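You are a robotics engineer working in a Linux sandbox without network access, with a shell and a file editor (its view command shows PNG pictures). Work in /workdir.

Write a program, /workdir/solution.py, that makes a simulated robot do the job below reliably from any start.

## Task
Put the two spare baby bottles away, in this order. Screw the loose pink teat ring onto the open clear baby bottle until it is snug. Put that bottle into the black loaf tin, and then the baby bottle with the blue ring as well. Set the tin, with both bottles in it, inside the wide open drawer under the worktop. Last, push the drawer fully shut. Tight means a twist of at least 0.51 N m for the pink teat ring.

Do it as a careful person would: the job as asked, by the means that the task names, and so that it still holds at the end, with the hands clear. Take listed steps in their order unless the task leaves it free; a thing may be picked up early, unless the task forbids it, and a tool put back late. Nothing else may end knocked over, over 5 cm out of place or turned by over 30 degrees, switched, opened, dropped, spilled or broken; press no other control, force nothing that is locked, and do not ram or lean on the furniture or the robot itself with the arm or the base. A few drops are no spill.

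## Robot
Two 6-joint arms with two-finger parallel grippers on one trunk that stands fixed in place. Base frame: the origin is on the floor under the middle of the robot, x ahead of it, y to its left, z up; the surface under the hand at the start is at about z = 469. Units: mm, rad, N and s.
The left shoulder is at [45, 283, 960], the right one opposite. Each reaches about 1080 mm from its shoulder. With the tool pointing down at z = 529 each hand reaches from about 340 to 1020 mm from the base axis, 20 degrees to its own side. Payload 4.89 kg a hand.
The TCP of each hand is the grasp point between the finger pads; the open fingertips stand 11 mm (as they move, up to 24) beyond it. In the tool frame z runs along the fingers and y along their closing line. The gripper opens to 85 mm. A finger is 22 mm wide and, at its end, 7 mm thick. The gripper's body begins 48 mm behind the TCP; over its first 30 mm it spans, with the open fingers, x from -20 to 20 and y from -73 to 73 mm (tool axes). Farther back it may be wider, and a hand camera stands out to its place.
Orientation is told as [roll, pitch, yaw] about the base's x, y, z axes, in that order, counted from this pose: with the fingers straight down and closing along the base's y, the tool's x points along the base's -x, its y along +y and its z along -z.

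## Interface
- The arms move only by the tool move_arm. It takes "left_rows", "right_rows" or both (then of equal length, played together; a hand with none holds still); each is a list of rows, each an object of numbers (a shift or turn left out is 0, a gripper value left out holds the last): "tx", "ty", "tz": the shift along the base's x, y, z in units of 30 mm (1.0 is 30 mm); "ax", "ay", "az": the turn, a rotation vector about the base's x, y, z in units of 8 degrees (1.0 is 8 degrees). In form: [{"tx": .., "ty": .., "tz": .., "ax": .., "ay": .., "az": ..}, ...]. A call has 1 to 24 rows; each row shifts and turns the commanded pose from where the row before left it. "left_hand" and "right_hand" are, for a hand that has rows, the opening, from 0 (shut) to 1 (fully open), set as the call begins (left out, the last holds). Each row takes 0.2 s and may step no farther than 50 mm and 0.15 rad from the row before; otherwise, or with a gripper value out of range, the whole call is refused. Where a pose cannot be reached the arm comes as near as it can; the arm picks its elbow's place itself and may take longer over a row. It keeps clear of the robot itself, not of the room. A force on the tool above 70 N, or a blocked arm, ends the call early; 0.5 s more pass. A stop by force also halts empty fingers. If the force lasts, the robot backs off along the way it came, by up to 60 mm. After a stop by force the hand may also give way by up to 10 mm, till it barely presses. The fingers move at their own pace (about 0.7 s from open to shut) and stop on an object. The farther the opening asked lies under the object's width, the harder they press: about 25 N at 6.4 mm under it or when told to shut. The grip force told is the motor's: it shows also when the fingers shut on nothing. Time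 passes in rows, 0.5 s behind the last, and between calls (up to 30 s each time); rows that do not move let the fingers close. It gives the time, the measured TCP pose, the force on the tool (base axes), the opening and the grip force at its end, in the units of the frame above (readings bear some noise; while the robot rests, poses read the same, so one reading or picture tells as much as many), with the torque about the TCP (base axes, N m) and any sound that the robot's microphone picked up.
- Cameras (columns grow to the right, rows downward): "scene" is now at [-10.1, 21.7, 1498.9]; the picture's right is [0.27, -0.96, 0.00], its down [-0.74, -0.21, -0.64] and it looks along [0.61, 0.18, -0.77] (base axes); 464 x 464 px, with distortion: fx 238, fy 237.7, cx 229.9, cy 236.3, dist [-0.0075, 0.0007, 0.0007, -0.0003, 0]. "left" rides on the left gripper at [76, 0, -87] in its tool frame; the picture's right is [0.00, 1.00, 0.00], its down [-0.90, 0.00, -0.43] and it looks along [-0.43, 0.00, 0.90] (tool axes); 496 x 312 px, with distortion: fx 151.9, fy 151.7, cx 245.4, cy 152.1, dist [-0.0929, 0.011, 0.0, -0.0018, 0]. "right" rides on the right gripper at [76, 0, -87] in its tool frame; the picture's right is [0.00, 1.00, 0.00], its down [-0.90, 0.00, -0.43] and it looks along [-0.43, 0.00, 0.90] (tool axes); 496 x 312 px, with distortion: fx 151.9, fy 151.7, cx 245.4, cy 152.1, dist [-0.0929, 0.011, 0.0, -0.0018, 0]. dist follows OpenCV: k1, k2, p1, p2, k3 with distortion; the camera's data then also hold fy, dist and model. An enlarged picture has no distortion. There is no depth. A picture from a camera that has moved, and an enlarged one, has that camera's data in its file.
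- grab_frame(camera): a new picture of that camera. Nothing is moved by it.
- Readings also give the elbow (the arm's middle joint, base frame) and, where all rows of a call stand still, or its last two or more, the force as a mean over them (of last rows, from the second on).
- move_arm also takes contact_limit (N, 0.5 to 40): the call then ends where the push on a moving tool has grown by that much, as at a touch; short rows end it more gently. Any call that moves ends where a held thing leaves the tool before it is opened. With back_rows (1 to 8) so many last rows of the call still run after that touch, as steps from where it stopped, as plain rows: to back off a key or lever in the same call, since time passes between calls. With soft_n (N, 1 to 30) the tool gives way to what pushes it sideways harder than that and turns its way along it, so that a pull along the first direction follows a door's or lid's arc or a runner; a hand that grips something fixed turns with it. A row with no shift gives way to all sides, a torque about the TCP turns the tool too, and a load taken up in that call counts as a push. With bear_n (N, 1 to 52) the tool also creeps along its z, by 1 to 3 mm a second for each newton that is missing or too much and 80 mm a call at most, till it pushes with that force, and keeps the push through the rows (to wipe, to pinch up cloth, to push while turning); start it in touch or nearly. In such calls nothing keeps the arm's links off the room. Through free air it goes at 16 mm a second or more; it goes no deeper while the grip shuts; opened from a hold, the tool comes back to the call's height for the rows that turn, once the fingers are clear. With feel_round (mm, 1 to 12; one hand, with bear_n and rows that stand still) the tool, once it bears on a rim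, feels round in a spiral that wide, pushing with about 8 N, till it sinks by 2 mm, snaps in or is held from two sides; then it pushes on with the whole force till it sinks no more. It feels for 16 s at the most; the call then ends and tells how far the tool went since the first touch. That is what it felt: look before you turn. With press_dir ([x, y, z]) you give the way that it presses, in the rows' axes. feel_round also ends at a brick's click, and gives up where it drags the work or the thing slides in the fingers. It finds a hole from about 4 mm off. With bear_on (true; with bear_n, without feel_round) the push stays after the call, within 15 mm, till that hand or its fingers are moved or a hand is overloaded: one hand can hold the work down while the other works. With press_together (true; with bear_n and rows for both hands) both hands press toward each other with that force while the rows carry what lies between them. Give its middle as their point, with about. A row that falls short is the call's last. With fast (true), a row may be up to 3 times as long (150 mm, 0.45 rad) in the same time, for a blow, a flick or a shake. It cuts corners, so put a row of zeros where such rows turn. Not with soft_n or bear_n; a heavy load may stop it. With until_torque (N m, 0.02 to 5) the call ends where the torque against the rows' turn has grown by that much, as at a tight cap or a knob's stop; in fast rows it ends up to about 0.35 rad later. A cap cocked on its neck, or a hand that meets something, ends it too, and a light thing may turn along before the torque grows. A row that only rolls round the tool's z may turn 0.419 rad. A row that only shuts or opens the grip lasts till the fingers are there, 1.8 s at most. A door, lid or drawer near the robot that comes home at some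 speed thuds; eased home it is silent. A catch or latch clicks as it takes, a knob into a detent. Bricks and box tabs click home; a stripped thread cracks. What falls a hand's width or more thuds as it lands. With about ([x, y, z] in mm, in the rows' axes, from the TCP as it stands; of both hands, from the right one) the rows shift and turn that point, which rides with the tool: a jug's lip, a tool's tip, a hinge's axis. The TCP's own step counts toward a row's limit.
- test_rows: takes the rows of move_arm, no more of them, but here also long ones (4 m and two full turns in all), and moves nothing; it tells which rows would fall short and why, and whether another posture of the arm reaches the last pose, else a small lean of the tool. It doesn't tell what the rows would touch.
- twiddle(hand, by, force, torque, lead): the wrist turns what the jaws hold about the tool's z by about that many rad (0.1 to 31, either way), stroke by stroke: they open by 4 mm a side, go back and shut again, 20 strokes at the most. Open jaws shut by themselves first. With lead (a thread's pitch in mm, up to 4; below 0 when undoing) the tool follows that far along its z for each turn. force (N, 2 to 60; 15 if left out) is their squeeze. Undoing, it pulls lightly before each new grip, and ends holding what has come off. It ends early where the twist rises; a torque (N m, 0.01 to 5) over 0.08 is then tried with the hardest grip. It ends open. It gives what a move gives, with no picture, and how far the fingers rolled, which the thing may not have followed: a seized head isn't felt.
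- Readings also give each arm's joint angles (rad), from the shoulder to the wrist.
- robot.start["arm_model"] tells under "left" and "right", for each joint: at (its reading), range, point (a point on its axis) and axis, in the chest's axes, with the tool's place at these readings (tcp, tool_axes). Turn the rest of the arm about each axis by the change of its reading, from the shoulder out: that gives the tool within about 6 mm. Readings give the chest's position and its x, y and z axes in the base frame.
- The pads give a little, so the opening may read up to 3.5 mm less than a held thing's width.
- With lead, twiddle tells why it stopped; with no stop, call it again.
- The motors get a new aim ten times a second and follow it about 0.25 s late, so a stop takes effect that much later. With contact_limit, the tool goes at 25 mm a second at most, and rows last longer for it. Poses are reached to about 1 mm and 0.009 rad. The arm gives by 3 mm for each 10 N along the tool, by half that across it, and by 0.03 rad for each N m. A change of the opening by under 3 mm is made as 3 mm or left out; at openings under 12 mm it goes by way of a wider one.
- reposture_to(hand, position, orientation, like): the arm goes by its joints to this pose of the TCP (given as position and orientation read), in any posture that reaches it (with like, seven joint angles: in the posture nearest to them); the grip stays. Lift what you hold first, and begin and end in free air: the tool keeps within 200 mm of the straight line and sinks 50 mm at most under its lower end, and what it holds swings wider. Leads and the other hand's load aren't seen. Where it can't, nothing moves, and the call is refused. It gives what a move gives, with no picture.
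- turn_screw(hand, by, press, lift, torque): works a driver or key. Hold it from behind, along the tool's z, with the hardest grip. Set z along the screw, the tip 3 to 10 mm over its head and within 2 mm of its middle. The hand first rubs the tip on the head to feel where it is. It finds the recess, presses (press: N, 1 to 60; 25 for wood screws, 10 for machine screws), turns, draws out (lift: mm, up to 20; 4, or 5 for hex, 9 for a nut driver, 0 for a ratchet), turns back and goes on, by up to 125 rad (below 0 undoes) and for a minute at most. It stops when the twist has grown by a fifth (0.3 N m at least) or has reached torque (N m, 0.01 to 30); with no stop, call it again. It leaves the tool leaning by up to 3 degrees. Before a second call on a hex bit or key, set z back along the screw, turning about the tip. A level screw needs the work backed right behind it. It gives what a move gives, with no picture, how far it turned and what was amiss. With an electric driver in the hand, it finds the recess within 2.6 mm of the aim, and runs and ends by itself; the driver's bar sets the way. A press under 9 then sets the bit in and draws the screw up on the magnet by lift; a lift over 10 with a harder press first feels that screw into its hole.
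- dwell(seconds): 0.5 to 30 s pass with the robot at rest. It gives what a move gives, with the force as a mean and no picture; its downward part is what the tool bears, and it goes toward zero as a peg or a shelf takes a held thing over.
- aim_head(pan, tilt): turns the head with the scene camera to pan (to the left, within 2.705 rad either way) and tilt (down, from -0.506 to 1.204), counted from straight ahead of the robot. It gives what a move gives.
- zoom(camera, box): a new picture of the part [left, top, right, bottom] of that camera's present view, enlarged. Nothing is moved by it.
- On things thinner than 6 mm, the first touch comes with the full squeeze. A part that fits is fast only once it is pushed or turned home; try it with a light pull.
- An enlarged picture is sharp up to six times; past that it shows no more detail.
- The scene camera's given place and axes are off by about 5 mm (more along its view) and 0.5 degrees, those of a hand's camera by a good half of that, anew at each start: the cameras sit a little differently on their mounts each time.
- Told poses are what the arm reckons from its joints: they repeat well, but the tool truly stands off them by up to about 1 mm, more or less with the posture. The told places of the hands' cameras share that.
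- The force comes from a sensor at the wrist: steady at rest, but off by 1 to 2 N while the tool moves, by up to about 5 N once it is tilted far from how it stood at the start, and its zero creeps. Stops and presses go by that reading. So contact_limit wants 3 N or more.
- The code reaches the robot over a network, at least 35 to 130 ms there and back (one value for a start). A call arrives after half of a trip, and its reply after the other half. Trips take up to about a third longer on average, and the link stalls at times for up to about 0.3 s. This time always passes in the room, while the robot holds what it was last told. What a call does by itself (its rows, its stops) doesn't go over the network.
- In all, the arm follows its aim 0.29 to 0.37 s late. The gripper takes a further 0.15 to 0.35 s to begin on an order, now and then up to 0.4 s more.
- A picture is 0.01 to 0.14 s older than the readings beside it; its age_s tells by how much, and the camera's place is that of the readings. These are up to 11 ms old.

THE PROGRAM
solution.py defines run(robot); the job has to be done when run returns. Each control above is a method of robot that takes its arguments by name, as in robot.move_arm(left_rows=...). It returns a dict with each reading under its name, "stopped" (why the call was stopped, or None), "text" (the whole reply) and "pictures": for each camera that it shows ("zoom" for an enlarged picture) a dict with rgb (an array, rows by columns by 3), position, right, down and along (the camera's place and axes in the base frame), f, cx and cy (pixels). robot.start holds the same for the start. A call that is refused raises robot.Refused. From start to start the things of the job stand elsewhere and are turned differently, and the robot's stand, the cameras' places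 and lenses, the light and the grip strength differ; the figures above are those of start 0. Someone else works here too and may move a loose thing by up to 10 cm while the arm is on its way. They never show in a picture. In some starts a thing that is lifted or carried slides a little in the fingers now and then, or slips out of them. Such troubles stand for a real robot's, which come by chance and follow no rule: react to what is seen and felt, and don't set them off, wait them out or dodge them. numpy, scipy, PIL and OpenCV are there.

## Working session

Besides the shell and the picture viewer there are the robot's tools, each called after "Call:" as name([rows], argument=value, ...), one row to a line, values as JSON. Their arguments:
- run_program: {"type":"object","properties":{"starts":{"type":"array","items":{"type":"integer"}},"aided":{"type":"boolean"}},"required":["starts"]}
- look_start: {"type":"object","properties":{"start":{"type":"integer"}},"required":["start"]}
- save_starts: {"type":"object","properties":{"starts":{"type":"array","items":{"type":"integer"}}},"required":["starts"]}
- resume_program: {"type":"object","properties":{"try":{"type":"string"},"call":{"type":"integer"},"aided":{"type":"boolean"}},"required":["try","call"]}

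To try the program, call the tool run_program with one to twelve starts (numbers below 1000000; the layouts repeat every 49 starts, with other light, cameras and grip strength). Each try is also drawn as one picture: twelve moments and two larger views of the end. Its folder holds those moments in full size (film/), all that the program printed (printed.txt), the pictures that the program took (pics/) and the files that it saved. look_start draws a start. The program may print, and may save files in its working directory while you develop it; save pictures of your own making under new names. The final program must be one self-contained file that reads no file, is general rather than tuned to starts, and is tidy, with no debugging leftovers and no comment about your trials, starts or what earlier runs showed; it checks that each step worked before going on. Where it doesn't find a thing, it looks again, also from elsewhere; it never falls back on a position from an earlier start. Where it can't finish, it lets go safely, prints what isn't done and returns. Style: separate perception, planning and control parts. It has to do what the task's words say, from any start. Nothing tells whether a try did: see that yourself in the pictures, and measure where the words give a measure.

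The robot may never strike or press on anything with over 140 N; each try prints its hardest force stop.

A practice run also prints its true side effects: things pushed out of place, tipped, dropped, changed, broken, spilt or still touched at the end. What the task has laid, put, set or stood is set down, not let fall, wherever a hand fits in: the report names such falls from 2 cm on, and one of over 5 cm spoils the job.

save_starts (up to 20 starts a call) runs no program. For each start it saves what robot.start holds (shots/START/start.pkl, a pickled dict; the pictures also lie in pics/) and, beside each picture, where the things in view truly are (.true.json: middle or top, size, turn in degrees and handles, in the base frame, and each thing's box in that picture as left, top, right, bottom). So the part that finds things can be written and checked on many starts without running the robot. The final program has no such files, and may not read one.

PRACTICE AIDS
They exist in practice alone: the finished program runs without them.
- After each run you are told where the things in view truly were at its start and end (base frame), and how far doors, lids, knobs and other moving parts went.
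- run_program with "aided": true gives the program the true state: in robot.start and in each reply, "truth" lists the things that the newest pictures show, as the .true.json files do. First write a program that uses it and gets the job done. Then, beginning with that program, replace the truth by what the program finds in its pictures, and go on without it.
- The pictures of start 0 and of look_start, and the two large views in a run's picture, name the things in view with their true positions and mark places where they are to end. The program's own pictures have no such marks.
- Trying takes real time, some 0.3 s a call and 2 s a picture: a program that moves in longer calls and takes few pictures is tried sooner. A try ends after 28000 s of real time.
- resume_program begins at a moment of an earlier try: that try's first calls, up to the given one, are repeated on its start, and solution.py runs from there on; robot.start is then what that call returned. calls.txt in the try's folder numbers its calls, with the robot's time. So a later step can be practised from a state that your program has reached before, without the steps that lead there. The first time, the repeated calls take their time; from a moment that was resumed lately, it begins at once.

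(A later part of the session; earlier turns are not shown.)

```bash
cd /workdir && ls -la . src && wc -l src/*.py t_plan.py
```

```text
.:
total 92
drwxr-xr-x  8 agent agent 4096 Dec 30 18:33 .
drwxr-xr-x 22 root  root  4096 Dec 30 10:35 ..
-rw-r--r--  1 agent agent 1432 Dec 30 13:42 cam.py
-rw-r--r--  1 agent agent  709 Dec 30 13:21 mont.py
-rw-r--r--  1 agent agent  297 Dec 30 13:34 mp.py
drwxr-xr-x  2 agent agent 4096 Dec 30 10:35 pics
-rw-r--r--  1 agent agent 1046 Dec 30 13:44 prof.py
drwxr-xr-x 11 agent agent 4096 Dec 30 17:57 runs
-rw-r--r--  1 agent agent  958 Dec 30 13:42 sec.py
-rw-r--r--  1 agent agent 1631 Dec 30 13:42 sec2.py
drwxr-xr-x 54 agent agent 4096 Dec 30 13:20 shots
-rw-r--r--  1 agent agent 4567 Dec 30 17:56 solution.py
drwxr-xr-x  2 agent agent 4096 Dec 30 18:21 src
drwxr-xr-x  3 agent agent 4096 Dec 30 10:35 start0
-rw-r--r--  1 agent agent  889 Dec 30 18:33 t_d.py
-rw-r--r--  1 agent agent  980 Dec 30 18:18 t_kin.py
-rw-r--r--  1 agent agent 4300 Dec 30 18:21 t_plan.py
-rw-r--r--  1 agent agent  331 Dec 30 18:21 t_plate.py
-rw-r--r--  1 agent agent  780 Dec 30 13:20 tab.py
drwxr-xr-x  2 agent agent 4096 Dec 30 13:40 view

src:
total 92
drwxr-xr-x 2 agent agent  4096 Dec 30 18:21 .
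drwxr-xr-x 8 agent agent  4096 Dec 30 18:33 ..
-rw-r--r-- 1 agent agent  4804 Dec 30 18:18 a_model.py
-rw-r--r-- 1 agent agent  5746 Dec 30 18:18 b_kin.py
-rw-r--r-- 1 agent agent  1726 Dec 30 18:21 c_scene.py
-rw-r--r-- 1 agent agent 33055 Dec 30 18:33 d_plan.py
-rw-r--r-- 1 agent agent  1572 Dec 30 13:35 e1.py
-rw-r--r-- 1 agent agent  1820 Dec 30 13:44 e2.py
-rw-r--r-- 1 agent agent  1125 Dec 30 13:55 e3.py
-rw-r--r-- 1 agent agent   927 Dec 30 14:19 e4.py
-rw-r--r-- 1 agent agent  1064 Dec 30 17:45 e5.py
-rw-r--r-- 1 agent agent  1031 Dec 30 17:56 e6.py
-rw-r--r-- 1 agent agent  3536 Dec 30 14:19 x_lib.py
  150 src/a_model.py
  105 src/b_kin.py
   46 src/c_scene.py
  608 src/d_plan.py
   28 src/e1.py
   27 src/e2.py
   17 src/e3.py
   13 src/e4.py
   15 src/e5.py
   16 src/e6.py
   68 src/x_lib.py
   71 t_plan.py
 1164 total
```

```bash
cd /workdir && cat src/a_model.py src/b_kin.py src/c_scene.py
```

```text
"""Put two baby bottles away: screw the pink ring on, stand both bottles in the loaf tin,
set the tin in the open drawer and push the drawer shut.

Parts: known sizes, geometry, kinematics, perception, planning, control, the job.
Units are mm, rad, N and s; poses are 4 x 4 matrices in the base frame, often in batches.
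"""
import math
from dataclasses import dataclass, field, replace

import cv2
import numpy as np
from scipy.spatial.transform import Rotation

# ======================================================================================
# Known sizes
# ======================================================================================

# The fitted kitchen, in the room frame: the origin lies under the middle of the open
# drawer, u points into the cupboards and v to the left. Where it stands is found by sight.
WORKTOP_Z = 910.0
WORKTOP_EDGE_U = 146.0
WALL_U = 740.0
FRONTS_U = 161.0
WALL_CUPBOARD_U, WALL_CUPBOARD_Z = 390.0, 1350.0
UPPER_HANDLE_U, UPPER_HANDLE_Z, UPPER_HANDLE_HALF = 124.0, 791.0, 262.0
DRAWER_FLOOR_Z = 469.0
DRAWER_TOP_Z = 710.0
DRAWER_HALF = 400.0
DRAWER_BACK_U = 210.0
PANEL_OUT_U, PANEL_IN_U, PANEL_HALF = -259.0, -241.0, 505.0
HANDLE_U, HANDLE_Z, HANDLE_HALF = -296.0, 568.0, 250.0
DRAWER_TRAVEL = FRONTS_U - PANEL_OUT_U

# The things. Heights count from a thing's foot.
BOTTLE_RADIUS, BOTTLE_HEIGHT, NECK_RADIUS = 29.5, 112.0, 21.5
BAND_RADIUS, BAND_HEIGHT, RING_HEIGHT = 26.0, 15.0, 51.0
RING_TIGHT_Z = 101.5           # foot of a ring that is screwed home
RING_SEATED_Z = 104.0          # foot of a ring that has dropped over the neck
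TIN_HALF, TIN_FOOT_HALF, TIN_HEIGHT = (125.0, 65.0), (108.0, 48.0), 70.0
TIN_FLOOR_Z = 4.0
TIN_FLANGE = 6.5
TIN_SLOT = 62.0                # the bottles stand this far from the tin's middle

SNUG_TORQUE = 0.51

OPEN, RING, PINK, BLUE, TIN = "open bottle", "pink ring", "pink bottle", "blue bottle", "loaf tin"
HANDS = ("left", "right")


class Setback(Exception):
    """A step did not go as planned; it may be tried again after a new look."""


# ======================================================================================
# Geometry
# ======================================================================================

UP = np.array([0.0, 0.0, 1.0])


def vec(x, y, z):
    return np.stack(np.broadcast_arrays(x, y, z), -1).astype(float)


def length(v):
    return np.sqrt(dot(v, v))


def unit(v):
    return v / np.maximum(length(v), 1e-9)[..., None]


def dot(a, b):
    return np.einsum("...i,...i->...", a, b)


def wrap(angle):
    return (angle + math.pi) % (2 * math.pi) - math.pi


def combinations(*axes):
    """Every combination of the given values, as one flat array for each axis."""
    return [a.ravel() for a in np.meshgrid(*axes, indexing="ij")]


def from_axes(position, x, z):
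    position, x, z = np.broadcast_arrays(position, x, z)
    pose = np.zeros(position.shape[:-1] + (4, 4))
    pose[..., :3, :] = np.stack([x, np.cross(z, x), z, position], -1)
    pose[..., 3, 3] = 1.0
    return pose


def frame(position, yaw=0.0):
    """An upright frame."""
    return from_axes(position, vec(np.cos(yaw), np.sin(yaw), 0.0), UP)


def tool_frame(position, heading, pitch, side=1):
    """A tool pose with a level closing line; side 1 has the camera below, -1 above."""
    ahead = vec(np.cos(heading), np.sin(heading), 0.0)
    cos, sin = np.cos(pitch)[..., None], np.sin(pitch)[..., None]
    x = -(sin * ahead + cos * UP) * np.asarray(side)[..., None]
    return from_axes(position, x, cos * ahead - sin * UP)


def origin(pose):
    return pose[..., :3, 3]


def yaw_of(pose):
    return np.arctan2(pose[..., 1, 0], pose[..., 0, 0])


def shifted(pose, shift):
    return frame(shift) @ pose


def backed(pose, distance):
    """The tool drawn back along its fingers."""
    return shifted(pose, -np.asarray(distance)[..., None] * pose[..., :3, 2])


def turned(pose, point, angle):
    """The pose turned about the vertical through a point."""
    return frame(point, angle) @ frame(-np.asarray(point)) @ pose


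def placed(pose, points):
    """Points (..., K, 3) given in the pose's axes, in the outer frame."""
    return points @ np.swapaxes(pose[..., :3, :3], -1, -2) + origin(pose)[..., None, :]


def local(pose, points):
    """Points of the outer frame, in the axes of one pose."""
    return (points - origin(pose)) @ pose[:3, :3]


def turn_between(a, b):
    return Rotation.from_matrix(b[..., :3, :3] @ np.swapaxes(a[..., :3, :3], -1, -2)).as_rotvec()


def straight(a, b, count):
    """Evenly spaced poses from a to b, both included."""
    share = np.linspace(0.0, 1.0, count)[:, None]
    poses = frame(origin(a) + share * (origin(b) - origin(a)))
    poses[:, :3, :3] = Rotation.from_rotvec(share * turn_between(a, b)).as_matrix() @ a[:3, :3]
    return poses


# ======================================================================================
# Kinematics
# ======================================================================================

FULL_OPENING = 85.0
CAMERA_IN_TOOL = np.array([76.0, 0.0, -87.0])
CAMERA_TILT = math.radians(25.5)
REAL_JOINTS = [0, 1, 3, 4, 5, 6]


def tip_length(opening):
    """How far the fingertips stand beyond the TCP."""
    return float(np.interp(opening, [25, 52, 68, 85], [24, 20.5, 17, 11]))


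def gripper_spheres(opening):
    """Spheres [x, y, z, radius] in tool axes: the wrist end with the camera, and the hand."""
    half, tip = opening / 2, tip_length(opening)
    wrist = [(0, 0, -135, 40), (0, 0, -108, 38), (-38, 0, -105, 20), (82, 0, -99, 19), (54, 0, -112, 12)]
    hand = [(0, side * y, z, radius) for side in (1, -1) for y, z, radius in (
        (15, -72, 24), (57, -70, 16), (half / 2 + 37, -47, 16), (half / 2 + 16, -45, 17),
        (half + 16, tip - 38, 14), (half + 4, tip - 26, 11), (half + 3, tip - 10, 10))]
    return np.array(wrist, float), np.array(hand, float)


class Arm:
    """One arm in its elbow-up posture, with link lengths read from the robot's own model."""

    def __init__(self, model, chest):
        point, axis = np.array(model["point"]), np.array(model["axis"])
        self.base = point[0] + chest
        self.sense = float(np.sign(axis[0][2]))
        across = self.sense * axis[1]
        self.upper_offset = (point[1] - point[0]) @ across
        self.fore_offset = (point[4] - point[0]) @ across
        self.wrist_offset = (point[5] - point[0]) @ across
        self.upper, self.fore = (length(np.cross(point[b] - point[a], across)) for a, b in ((1, 3), (3, 4)))
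        self.wrist = abs((point[6] - point[5]) @ axis[5])
        self.tool = abs((np.array(model["tcp"]) - point[5]) @ axis[6])
        self.low, self.high = np.array(model["range"])[REAL_JOINTS].T
        # Keep away from the stretched elbow and the straight wrist.
        self.low[2], self.low[4], self.high[4] = 0.12, 0.3, math.pi - 0.3

    def _plane(self, swing):
        return vec(np.cos(swing), np.sin(swing), 0.0), vec(-np.sin(swing), np.cos(swing), 0.0)

    def solve(self, pose):
        """Joint angles for tool poses; NaN where a pose is out of reach."""
        x, z = pose[..., :3, 0], pose[..., :3, 2]
        centre = origin(pose) - self.tool * z - self.base
        with np.errstate(invalid="ignore"):
            swing = np.arctan2(centre[..., 1], centre[..., 0]) - self.sense * np.arcsin(
                self.wrist_offset / length(centre[..., :2]))
            out, across = self._plane(swing)
            link = unit(np.cross(z, across))
            knuckle = centre - self.wrist * link
            far, high = dot(knuckle, out), knuckle[..., 2]
            elbow = np.arccos((far ** 2 + high ** 2 - self.upper ** 2 - self.fore ** 2) / (2 * self.upper * self.fore))
        shoulder = np.arctan2(far, high) - np.arctan2(self.fore * np.sin(elbow), self.upper + self.fore * np.cos(elbow))
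        bend = shoulder + elbow - np.arctan2(-link[..., 2], dot(link, out))
        middle = (self.low[3] + self.high[3]) / 2
        side = np.arccos(np.clip(self.sense * dot(z, across), -1, 1))
        roll = self.sense * np.arctan2(dot(np.cross(x, link), z), -dot(link, x))
        return np.stack([self.sense * wrap(swing), shoulder, elbow, middle + wrap(bend - middle), side, roll], -1)

    def _chain(self, joints):
        q = [joints[..., k, None] for k in range(6)]
        out, across = self._plane(self.sense * joints[..., 0])
        inward = self.sense * across
        elbow = self.base + self.upper * (np.sin(q[1]) * out + np.cos(q[1]) * UP)
        knuckle = elbow + self.fore * (np.sin(q[1] + q[2]) * out + np.cos(q[1] + q[2]) * UP)
        droop = q[1] + q[2] - q[3]
        link = np.cos(droop) * out - np.sin(droop) * UP
        z = np.cos(q[4]) * inward + np.sin(q[4]) * np.cross(across, link)
        x = -np.cos(q[5]) * link - self.sense * np.sin(q[5]) * np.cross(z, link)
        tcp = knuckle + self.wrist_offset * inward + self.wrist * link + self.tool * z
        return from_axes(tcp, x, z), inward, elbow, knuckle, link

    def pose(self, joints):
        return self._chain(joints)[0]

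    def leeway(self, joints):
        """Distance to the nearest joint limit, a hundredth of a radian counting as a millimetre."""
        room = np.minimum(joints - self.low, self.high - joints).min(-1)
        return np.nan_to_num(100.0 * room, nan=-999.0)

    def links(self, joints):
        """The tool pose, and centres and radii of spheres that cover the arm, the wrist last."""
        pose, inward, elbow, knuckle, link = self._chain(joints)
        z = pose[..., :3, 2]
        upper, fore, wrist = (offset * inward for offset in (self.upper_offset, self.fore_offset, self.wrist_offset))
        centre = knuckle + wrist + self.wrist * link
        rods = ((self.base + upper, elbow + upper, 7, 60), (elbow + upper / 2, elbow, 2, 62),
                (elbow + fore, knuckle + fore, 9, 46), (knuckle - 10 * inward, knuckle + wrist / 2, 2, 46),
                (knuckle + wrist - 15 * link, centre - 45 * link, 2, 46), (centre - 15 * z, centre + 70 * z, 3, 45))
        centres = [a + share * (b - a) for a, b, count, _ in rods for share in np.linspace(0, 1, count)]
        return pose, np.stack(centres, -2), np.repeat([rod[3] for rod in rods], [rod[2] for rod in rods])

    def spheres(self, joints, opening):
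        """Centres and radii of spheres that cover the arm and its gripper."""
        pose, centres, radii = self.links(joints)
        gripper = np.vstack(gripper_spheres(opening))
        return np.concatenate([centres, placed(pose, gripper[:, :3])], -2), np.r_[radii, gripper[:, 3]]


# ======================================================================================
# Perception
# ======================================================================================

class Clutter:
    """Whatever else stands on the worktop, as a map in the room frame; all of it counts as tall."""

    CELL = 5.0
    CORNER = np.array([WORKTOP_EDGE_U - 250, -1500.0])
    SHAPE = (180, 560)
    TOP_Z = WORKTOP_Z + 400

    def __init__(self, room, taken=None):
        self.room = room
        free = np.ones(self.SHAPE, np.uint8) if taken is None else (~taken).astype(np.uint8)
        self.gap = np.minimum(cv2.distanceTransform(free, cv2.DIST_L2, 5) * self.CELL, 1000.0)

    @classmethod
    def cells(cls):
        """The cells' places (u, v)."""
        return np.moveaxis(np.indices(cls.SHAPE), 0, -1) * cls.CELL + cls.CORNER

    def distance(self, points):
        cell = np.rint((local(self.room, points)[..., :2] - self.CORNER) / self.CELL).astype(int)
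        cell = np.clip(cell, 0, np.array(self.SHAPE) - 1)
        above = np.maximum(np.maximum(points[..., 2] - self.TOP_Z, WORKTOP_Z - points[..., 2]), 0)
        return np.hypot(self.gap[cell[..., 0], cell[..., 1]], above)


@dataclass
class Scene:
    """What is known of the room: its frame, the clutter, the things' poses, the drawer's travel."""
    room: np.ndarray
    clutter: Clutter
    things: dict = field(default_factory=dict)
    pushed: float = 0.0

    def over_tin(self, pose):
        if TIN not in self.things:
            return False
        return bool((np.abs(local(self.things[TIN], origin(pose))[:2]) < TIN_HALF).all())

    def in_tin(self, name):
        return name in self.things and self.over_tin(self.things[name])
```

```bash
cd /workdir && sed -n 1,330p src/d_plan.py
```

```text
# ======================================================================================
# Planning
# ======================================================================================

ENOUGH_ROOM = 35.0             # more clearance than this earns nothing
LEAST_ROOM = 4.0
TRAVEL_ROOM = 25.0
STANDOFF = 75.0                # last straight stretch to a grip
HOVER_Z = 1112.0               # from here the hand clears everything that may have been moved
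LIFT = 18.0
LIFT_OVER_TIN = TIN_HEIGHT + 26.0
TIN_LEAN = math.radians(22.0)  # at this lean, pads and flange hold the tin level
HOLD_PITCH, HOLD_HEIGHT = math.radians(25.0), 57.0
RING_GRIP_Z = 23.0
NECK_LOOK_Z = WORKTOP_Z + BOTTLE_HEIGHT + 45.0
HEADINGS = np.radians(np.arange(-180.0, 180.0, 10.0))

# Opening on the way in, and the opening that the thing gives when it is gripped.
JAWS = {OPEN: (85.0, 58.0), RING: (80.0, 52.0), PINK: (80.0, 52.0), BLUE: (80.0, 52.0), TIN: (40.0, 10.0)}


def thing_spheres(name):
    """Spheres [x, y, z, radius] that cover a thing, in its own frame."""
    if name == TIN:
        x, y = np.array(TIN_HALF) - 8
        rim = [(a, b, 63, 8) for a in np.linspace(-x, x, 7) for b in (-y, y)]
        rim += [(a, b, 63, 8) for a in (-x, x) for b in (-y / 3, y / 3)]
        return np.array(rim + [(a, b, 27, 30) for a in np.linspace(-85, 85, 5) for b in (-25, 25)], float)
    body = [(28, 31), (50, 30), (75, 30), (92, 25)]
    stack = {OPEN: body, RING: [(8, 26), (40, 11)]}.get(name, body + [(108, 26), (141, 12)])
    return np.array([(0, 0, z, radius) for z, radius in stack], float)


def moved_spheres(pose, spheres):
    return np.c_[placed(pose, spheres[:, :3]), spheres[:, 3]]


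def box(name, pose, u, v, z):
    """A named block, given by its spans in an upright frame."""
    spans = np.array([u, v, z], float)
    return name, pose @ frame(spans.mean(1)), (spans[:, 1] - spans[:, 0]) / 2


def box_distance(pose, half, points):
    outside = np.abs(local(pose, points)) - half
    return length(np.maximum(outside, 0)) + np.minimum(outside.max(-1), 0)


def furniture(room, pushed):
    """The kitchen and the robot's stand as blocks, with the drawer pushed in by so much."""
    wide, drawer, base = (-3000, 3000), room @ frame(vec(pushed, 0, 0)), np.eye(4)
    return [
        box("worktop", room, (WORKTOP_EDGE_U, WALL_U), wide, (870, WORKTOP_Z - 8)),
        box("cupboards", room, (FRONTS_U, WALL_U), wide, (0, 880)),
        box("wall", room, (WALL_U, 1500), wide, (0, 2500)),
        box("wall cupboards", room, (WALL_CUPBOARD_U, WALL_U), wide, (WALL_CUPBOARD_Z, 2500)),
        box("upper handles", room, (UPPER_HANDLE_U - 7, FRONTS_U), wide, (UPPER_HANDLE_Z - 8, UPPER_HANDLE_Z + 8)),
        box("left handles", room, (UPPER_HANDLE_U - 7, FRONTS_U), (PANEL_HALF + 50, 3000), (0, 860)),
        box("right handles", room, (UPPER_HANDLE_U - 7, FRONTS_U), (-3000, -PANEL_HALF - 50), (0, 860)),
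        box("panel", drawer, (PANEL_OUT_U, PANEL_IN_U), (-PANEL_HALF, PANEL_HALF), (420, DRAWER_TOP_Z)),
        box("handle", drawer, (HANDLE_U - 7, PANEL_OUT_U), (-HANDLE_HALF, HANDLE_HALF), (HANDLE_Z - 8, HANDLE_Z + 8)),
        box("drawer floor", drawer, (PANEL_IN_U, DRAWER_BACK_U), (-DRAWER_HALF, DRAWER_HALF), (420, DRAWER_FLOOR_Z - 8)),
        box("left side", drawer, (PANEL_IN_U, DRAWER_BACK_U), (DRAWER_HALF - 5, DRAWER_HALF + 20), (420, DRAWER_TOP_Z)),
        box("right side", drawer, (PANEL_IN_U, DRAWER_BACK_U), (-DRAWER_HALF - 20, 5 - DRAWER_HALF), (420, DRAWER_TOP_Z)),
        box("stand", base, (-125, 165), (-555, 555), (760, 800)),
        box("column", base, (-60, 100), (-80, 80), (0, 800)),
        box("neck", base, (-125, -45), (-40, 40), (800, 1450)),
        box("head", base, (-150, 40), (-90, 90), (1420, 1620)),
    ]


class Space:
    """Measures the room that one arm, its gripper and its load have among the obstacles."""

    def __init__(self, arm, opening, boxes, balls, clutter, load=None, touching=()):
        self.arm, self.boxes, self.balls, self.clutter, self.touching = arm, boxes, balls, clutter, touching
        wrist, hand = gripper_spheres(opening)
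        near = hand if load is None else np.vstack([hand, load])
        self.carried = np.vstack([wrist, near])
        self.may_touch = len(near)

    def at_joints(self, joints):
        room = self.arm.leeway(joints)
        reached = room > 0
        if reached.any():
            room[reached] = np.minimum(room[reached], self._gaps(joints[reached]))
        return room

    def at_poses(self, poses):
        return self.at_joints(self.arm.solve(poses))

    def along(self, ways):
        """The least room on each of a batch of ways (N, S, 4, 4), up to what is enough."""
        joints = self.arm.solve(ways)
        room = self.arm.leeway(joints).min(-1)
        room[np.nan_to_num(np.abs(np.diff(joints, axis=-2))).max((-1, -2), initial=0) > 2.0] = -999.0
        usable = room > 0
        if usable.any():
            room[usable] = self.at_joints(joints[usable]).min(-1)
        return np.minimum(room, ENOUGH_ROOM)

    def _gaps(self, joints):
        pose, links, link_radii = self.arm.links(joints)
        carried = placed(pose, self.carried[:, :3])
        centres, radii = np.concatenate([links, carried], 1), np.r_[link_radii, self.carried[:, 3]]
        gaps = [(self.clutter.distance(centres) - radii).min(1)]
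        for name, block, half in self.boxes:
            part = self._part(name)
            gaps.append((box_distance(block, half, centres[:, part]) - radii[part]).min(1))
        for name, balls in self.balls:
            part = self._part(name)
            gaps.append(ball_gaps(centres[:, part], radii[part], balls[:, :3], balls[:, 3]))
        gaps.append(ball_gaps(carried, self.carried[:, 3], links[:, :17], link_radii[:17]))
        return np.min(gaps, 0)

    def _part(self, name):
        return slice(-self.may_touch if name in self.touching else None)


def ball_gaps(centres, radii, others, other_radii):
    """The least gap between spheres (N, K) and other spheres (M) or (N, M)."""
    squares = (dot(centres, centres)[..., None] + dot(others, others)[..., None, :]
               - 2 * centres @ np.swapaxes(others, -1, -2))
    return (np.sqrt(np.maximum(squares, 0)) - radii[:, None] - other_radii).min((1, 2))


def best_first(bounds, evaluate, wanted=6, chunk=150, budget=9000):
    """Indices of the best candidates; evaluate(indices) is dear and never exceeds the bounds."""
    order = np.argsort(-bounds, kind="stable")
    order = order[np.isfinite(bounds[order])][:budget]
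    values = np.empty(0)
    for start in range(0, len(order), chunk):
        if len(values) >= wanted and np.sort(values)[-wanted] >= bounds[order[start]]:
            break
        values = np.r_[values, evaluate(order[start:start + chunk])]
    return [order[k] for k in np.argsort(-values, kind="stable")[:wanted] if np.isfinite(values[k])]


def acceptable(room, least=LEAST_ROOM):
    return np.where(room >= least, room, -np.inf)


def connect(start, end, room_at, draw_vias, scale, wanted=TRAVEL_ROOM):
    """Closely spaced states from start to end, by the shortest clear way with up to two corners.

    The clearance asked for eases off near ends that have less. Returns None if there is no way.
    """
    at_ends = room_at(np.array([start, end])) - 2.0

    def states_of(corners):
        pieces = [np.linspace(a, b, 2 + int(length((b - a) * scale) / 20))[1:] for a, b in zip(corners, corners[1:])]
        return np.vstack([start[None]] + pieces)

    def is_clear(states):
        needed = np.minimum.reduce([np.full(len(states), wanted)] + [
            room + 0.1 * length((states - state) * scale) for room, state in zip(at_ends, (start, end))])
        return bool((room_at(states) >= needed).all())

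    if is_clear(direct := states_of([start, end])):
        return direct
    vias = draw_vias(600)
    vias = vias[room_at(vias) >= wanted]
    ways = [[start, via, end] for via in vias] + [[start, a, b, end] for a, b in zip(vias, np.roll(vias, 1, 0))]
    ways.sort(key=lambda corners: length(np.diff(corners, axis=0) * scale).sum())
    for corners in ways[:500]:
        if is_clear(states := states_of(corners)):
            return states
    return None


def hover_over(grips):
    """Where the hand stops to look before it comes down to a grip: higher, drawn back, less extreme."""
    near = backed(grips, STANDOFF)
    z = grips[..., :3, 2]
    pitch = np.arcsin(np.clip(-z[..., 2], -1, 1))
    ahead = unit((z - 0.01 * grips[..., :3, 0]) * [1, 1, 0])
    steeper = (np.clip(pitch, math.radians(55.0), math.radians(78.0)) - pitch)[..., None]
    turn = Rotation.from_rotvec((np.cross(UP, ahead) * steeper).reshape(-1, 3)).as_matrix()
    hover = shifted(near, np.maximum(HOVER_Z - near[..., 2, 3], 0)[..., None] * UP - 110 * np.abs(steeper) * ahead)
    hover[..., :3, :3] = turn.reshape(z.shape + (3,)) @ hover[..., :3, :3]
    return hover


def way_in(grips):
    """Poses from the hover down to each grip: (N, 6, 4, 4)."""
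    hover, near = hover_over(grips), backed(grips, STANDOFF)
    rise = origin(hover) - origin(near)
    return np.stack([hover, shifted(hover, -rise / 3), shifted(near, rise / 3), near,
                     backed(grips, STANDOFF / 2), grips], -3)


def round_grips(foot, styles):
    """Grips from all sides on an upright round thing; a style is (pitch, height, inset, penalty)."""
    style, heading, side = combinations(np.arange(len(styles)), HEADINGS, (1, -1))
    pitch, height, inset, penalty = np.array(styles, float)[style].T
    keep = (side > 0) | (pitch < 89)
    grips = backed(tool_frame(foot + height[:, None] * UP, heading, np.radians(pitch), side), inset)
    return grips[keep], penalty[keep]


def wall_grips(loaded):
    """Grips on the tin's wall in the tin's frame; a loaded tin is taken by a long side's middle."""
    quarter, along, lean, side = combinations(
        (1, 3) if loaded else range(4), (0,) if loaded else (0, -0.55, 0.55),
        (0,) if loaded else np.radians((0, -20, 20, -40, 40)), (1, -1))
    outward = vec(np.cos(quarter * math.pi / 2), np.sin(quarter * math.pi / 2), 0.0)
    lengthwise = np.cross(UP, outward)
    reach, half_wall = (np.where(quarter % 2, a, b) for a, b in (TIN_HALF[::-1], TIN_HALF))
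    inward = -outward * math.sin(TIN_LEAN) - UP * math.cos(TIN_LEAN)
    cos, sin = np.cos(lean)[:, None], np.sin(lean)[:, None]
    z, x = cos * inward + sin * lengthwise, (cos * lengthwise - sin * inward) * side[:, None]
    flange = outward * (reach - TIN_FLANGE / 2)[:, None] + lengthwise * (along * half_wall)[:, None] + (TIN_HEIGHT - 1) * UP
    penalty = 6 * np.abs(lean) + 8 * np.abs(along) + 3 * (quarter % 2 == 0)
    return backed(from_axes(flange, x, z), -8.0), penalty


def grips_on(name, pose, loaded=False):
    """All the ways to take a thing: tool poses, and how much less each is liked."""
    if name == TIN:
        grips, penalty = wall_grips(loaded)
        return pose @ grips, penalty
    band = RING_TIGHT_Z + BAND_HEIGHT / 2
    styles = {
        OPEN: [(35, 64, 5, 0), (45, 72, 5, 1), (25, 57, 4, 2), (55, 77, 6, 3)],
        RING: [(90, RING_GRIP_Z, 0, 0), (70, 15, 11, 4), (55, 15, 12, 8)],
    }.get(name, [(90, band + 1, 9, 0), (75, band + 1, 9, 1), (60, band + 2, 8, 2), (45, band + 2, 7, 4), (30, band + 1, 6, 7)])
    return round_grips(origin(pose), styles)


@dataclass
class Screwing:
    """Who holds the bottle where and how, and who turns the ring."""
    holder: str
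    screwer: str
    spot: np.ndarray
    hold: np.ndarray
    heading: float


@dataclass
class Push:
    """One straight push on the drawer's front, from the touch on."""
    hand: str
    touch: np.ndarray
    stroke: float


class Planner:
    """Chooses grips, places and ways from the scene and from how the arms stand."""

    def __init__(self, scene, body):
        self.scene, self.body, self.arms = scene, body, body.arms
        self.random = np.random.default_rng(0)

    # ---- obstacles

    def space(self, hand, opening, load=None, touching=(), things=None, other=None, travelling=False, pushed=None):
        """The obstacles for one hand; things and other stand in for how all stands now."""
        scene, other_hand = self.scene, HANDS[hand == "left"]
        boxes = furniture(scene.room, scene.pushed if pushed is None else pushed)
        boxes.append(box("other base", frame(self.arms[other_hand].base), (-65, 65), (-65, 65), (-170, 70)))
        if travelling:
            boxes.append(box("things", scene.room, (WORKTOP_EDGE_U, WALL_U), (-3000, 3000), (WORKTOP_Z, HOVER_Z - 55)))
        if other is None:
            other = np.column_stack(self.arms[other_hand].spheres(self.body.joints(other_hand), self.body.opening(other_hand)))
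        balls = [("other arm", other)]
        for name, pose in (scene.things if things is None else things).items():
            if name == TIN:
                boxes.append((TIN, pose @ frame(UP * TIN_HEIGHT / 2), np.r_[TIN_HALF, TIN_HEIGHT / 2]))
            else:
                balls.append((name, moved_spheres(pose, thing_spheres(name))))
        return Space(self.arms[hand], opening, boxes, balls, scene.clutter, load, touching)

    def without(self, *names):
        return {name: pose for name, pose in self.scene.things.items() if name not in names}

    def room_for(self, name, poses, ignored=()):
        """The room that a thing would have all round it at places on the worktop."""
        own = thing_spheres(name)
        centres = placed(poses, own[:, :3])
        gaps = [(self.scene.clutter.distance(centres) - own[:, 3]).min(1),
                (local(self.scene.room, centres)[..., 0] - own[:, 3]).min(1) - WORKTOP_EDGE_U + 25]
        for other, pose in self.without(name, *ignored).items():
            balls = moved_spheres(pose, thing_spheres(other))
            gaps.append(ball_gaps(centres, own[:, 3], balls[:, :3], balls[:, 3]))
        return np.min(gaps, 0)

    def worktop_points(self, depths, step):
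        u, v = combinations(WORKTOP_EDGE_U + np.asarray(depths), np.arange(-1200.0, 1200.0, step))
        points = placed(self.scene.room, vec(u, v, WORKTOP_Z))
        return points[np.min([length(points - arm.base) for arm in self.arms.values()], 0) < 1050]

    # ---- ways

    def free_way(self, hand, goal, load=None):
        """Tool poses that bring a hand to the goal, above everything on the worktop."""
        arm = self.arms[hand]
        space = self.space(hand, FULL_OPENING, load=load, travelling=True)
        start, end = self.body.joints(hand), arm.solve(goal)

        def draw_vias(count):
            spread = self.random.uniform(0.1, 0.7, (count, 1)) * [0.8, 0.8, 1.0, 1.0, 0.5, 0.3]
            return start + self.random.uniform(0, 1, (count, 1)) * (end - start) + self.random.normal(size=(count, 6)) * spread

        joints = None if arm.leeway(end) <= 0 else connect(
            start, end, space.at_joints, draw_vias, np.array([800, 800, 550, 260, 240, 100.0]))
        return None if joints is None else arm.pose(joints)

    def carrying_way(self, space, hold, start, goal, turn, lift):
        """Tool poses that lift a thing and carry it, upright, to above its goal."""
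        yaw = yaw_of(start)
        first, last = np.r_[origin(start) + lift[0] * UP, yaw], np.r_[origin(goal) + lift[1] * UP, yaw + turn]

        def poses_of(states):
            return frame(states[:, :3], states[:, 3]) @ hold

        def draw_vias(count):
            vias = first + self.random.uniform(0, 1, (count, 1)) * (last - first)
            vias += self.random.normal(size=(count, 4)) * self.random.uniform(0, 1, (count, 1)) * [160, 160, 0, 0.4]
            vias[:, 2] = max(first[2], last[2]) + self.random.choice([0, 0, 0, 40, 90, 150, 190], count)
            return vias

        states = connect(first, last, lambda states: space.at_poses(poses_of(states)), draw_vias,
                         np.array([1, 1, 1.5, 200.0]), wanted=18.0)
        return None if states is None else poses_of(states)

    def look_poses(self, hand, target, distance, dip):
        """Tool poses whose camera looks at the target about so, the best first."""
        arm = self.arms[hand]
        bearing = math.atan2(*(target - arm.base)[1::-1])
```

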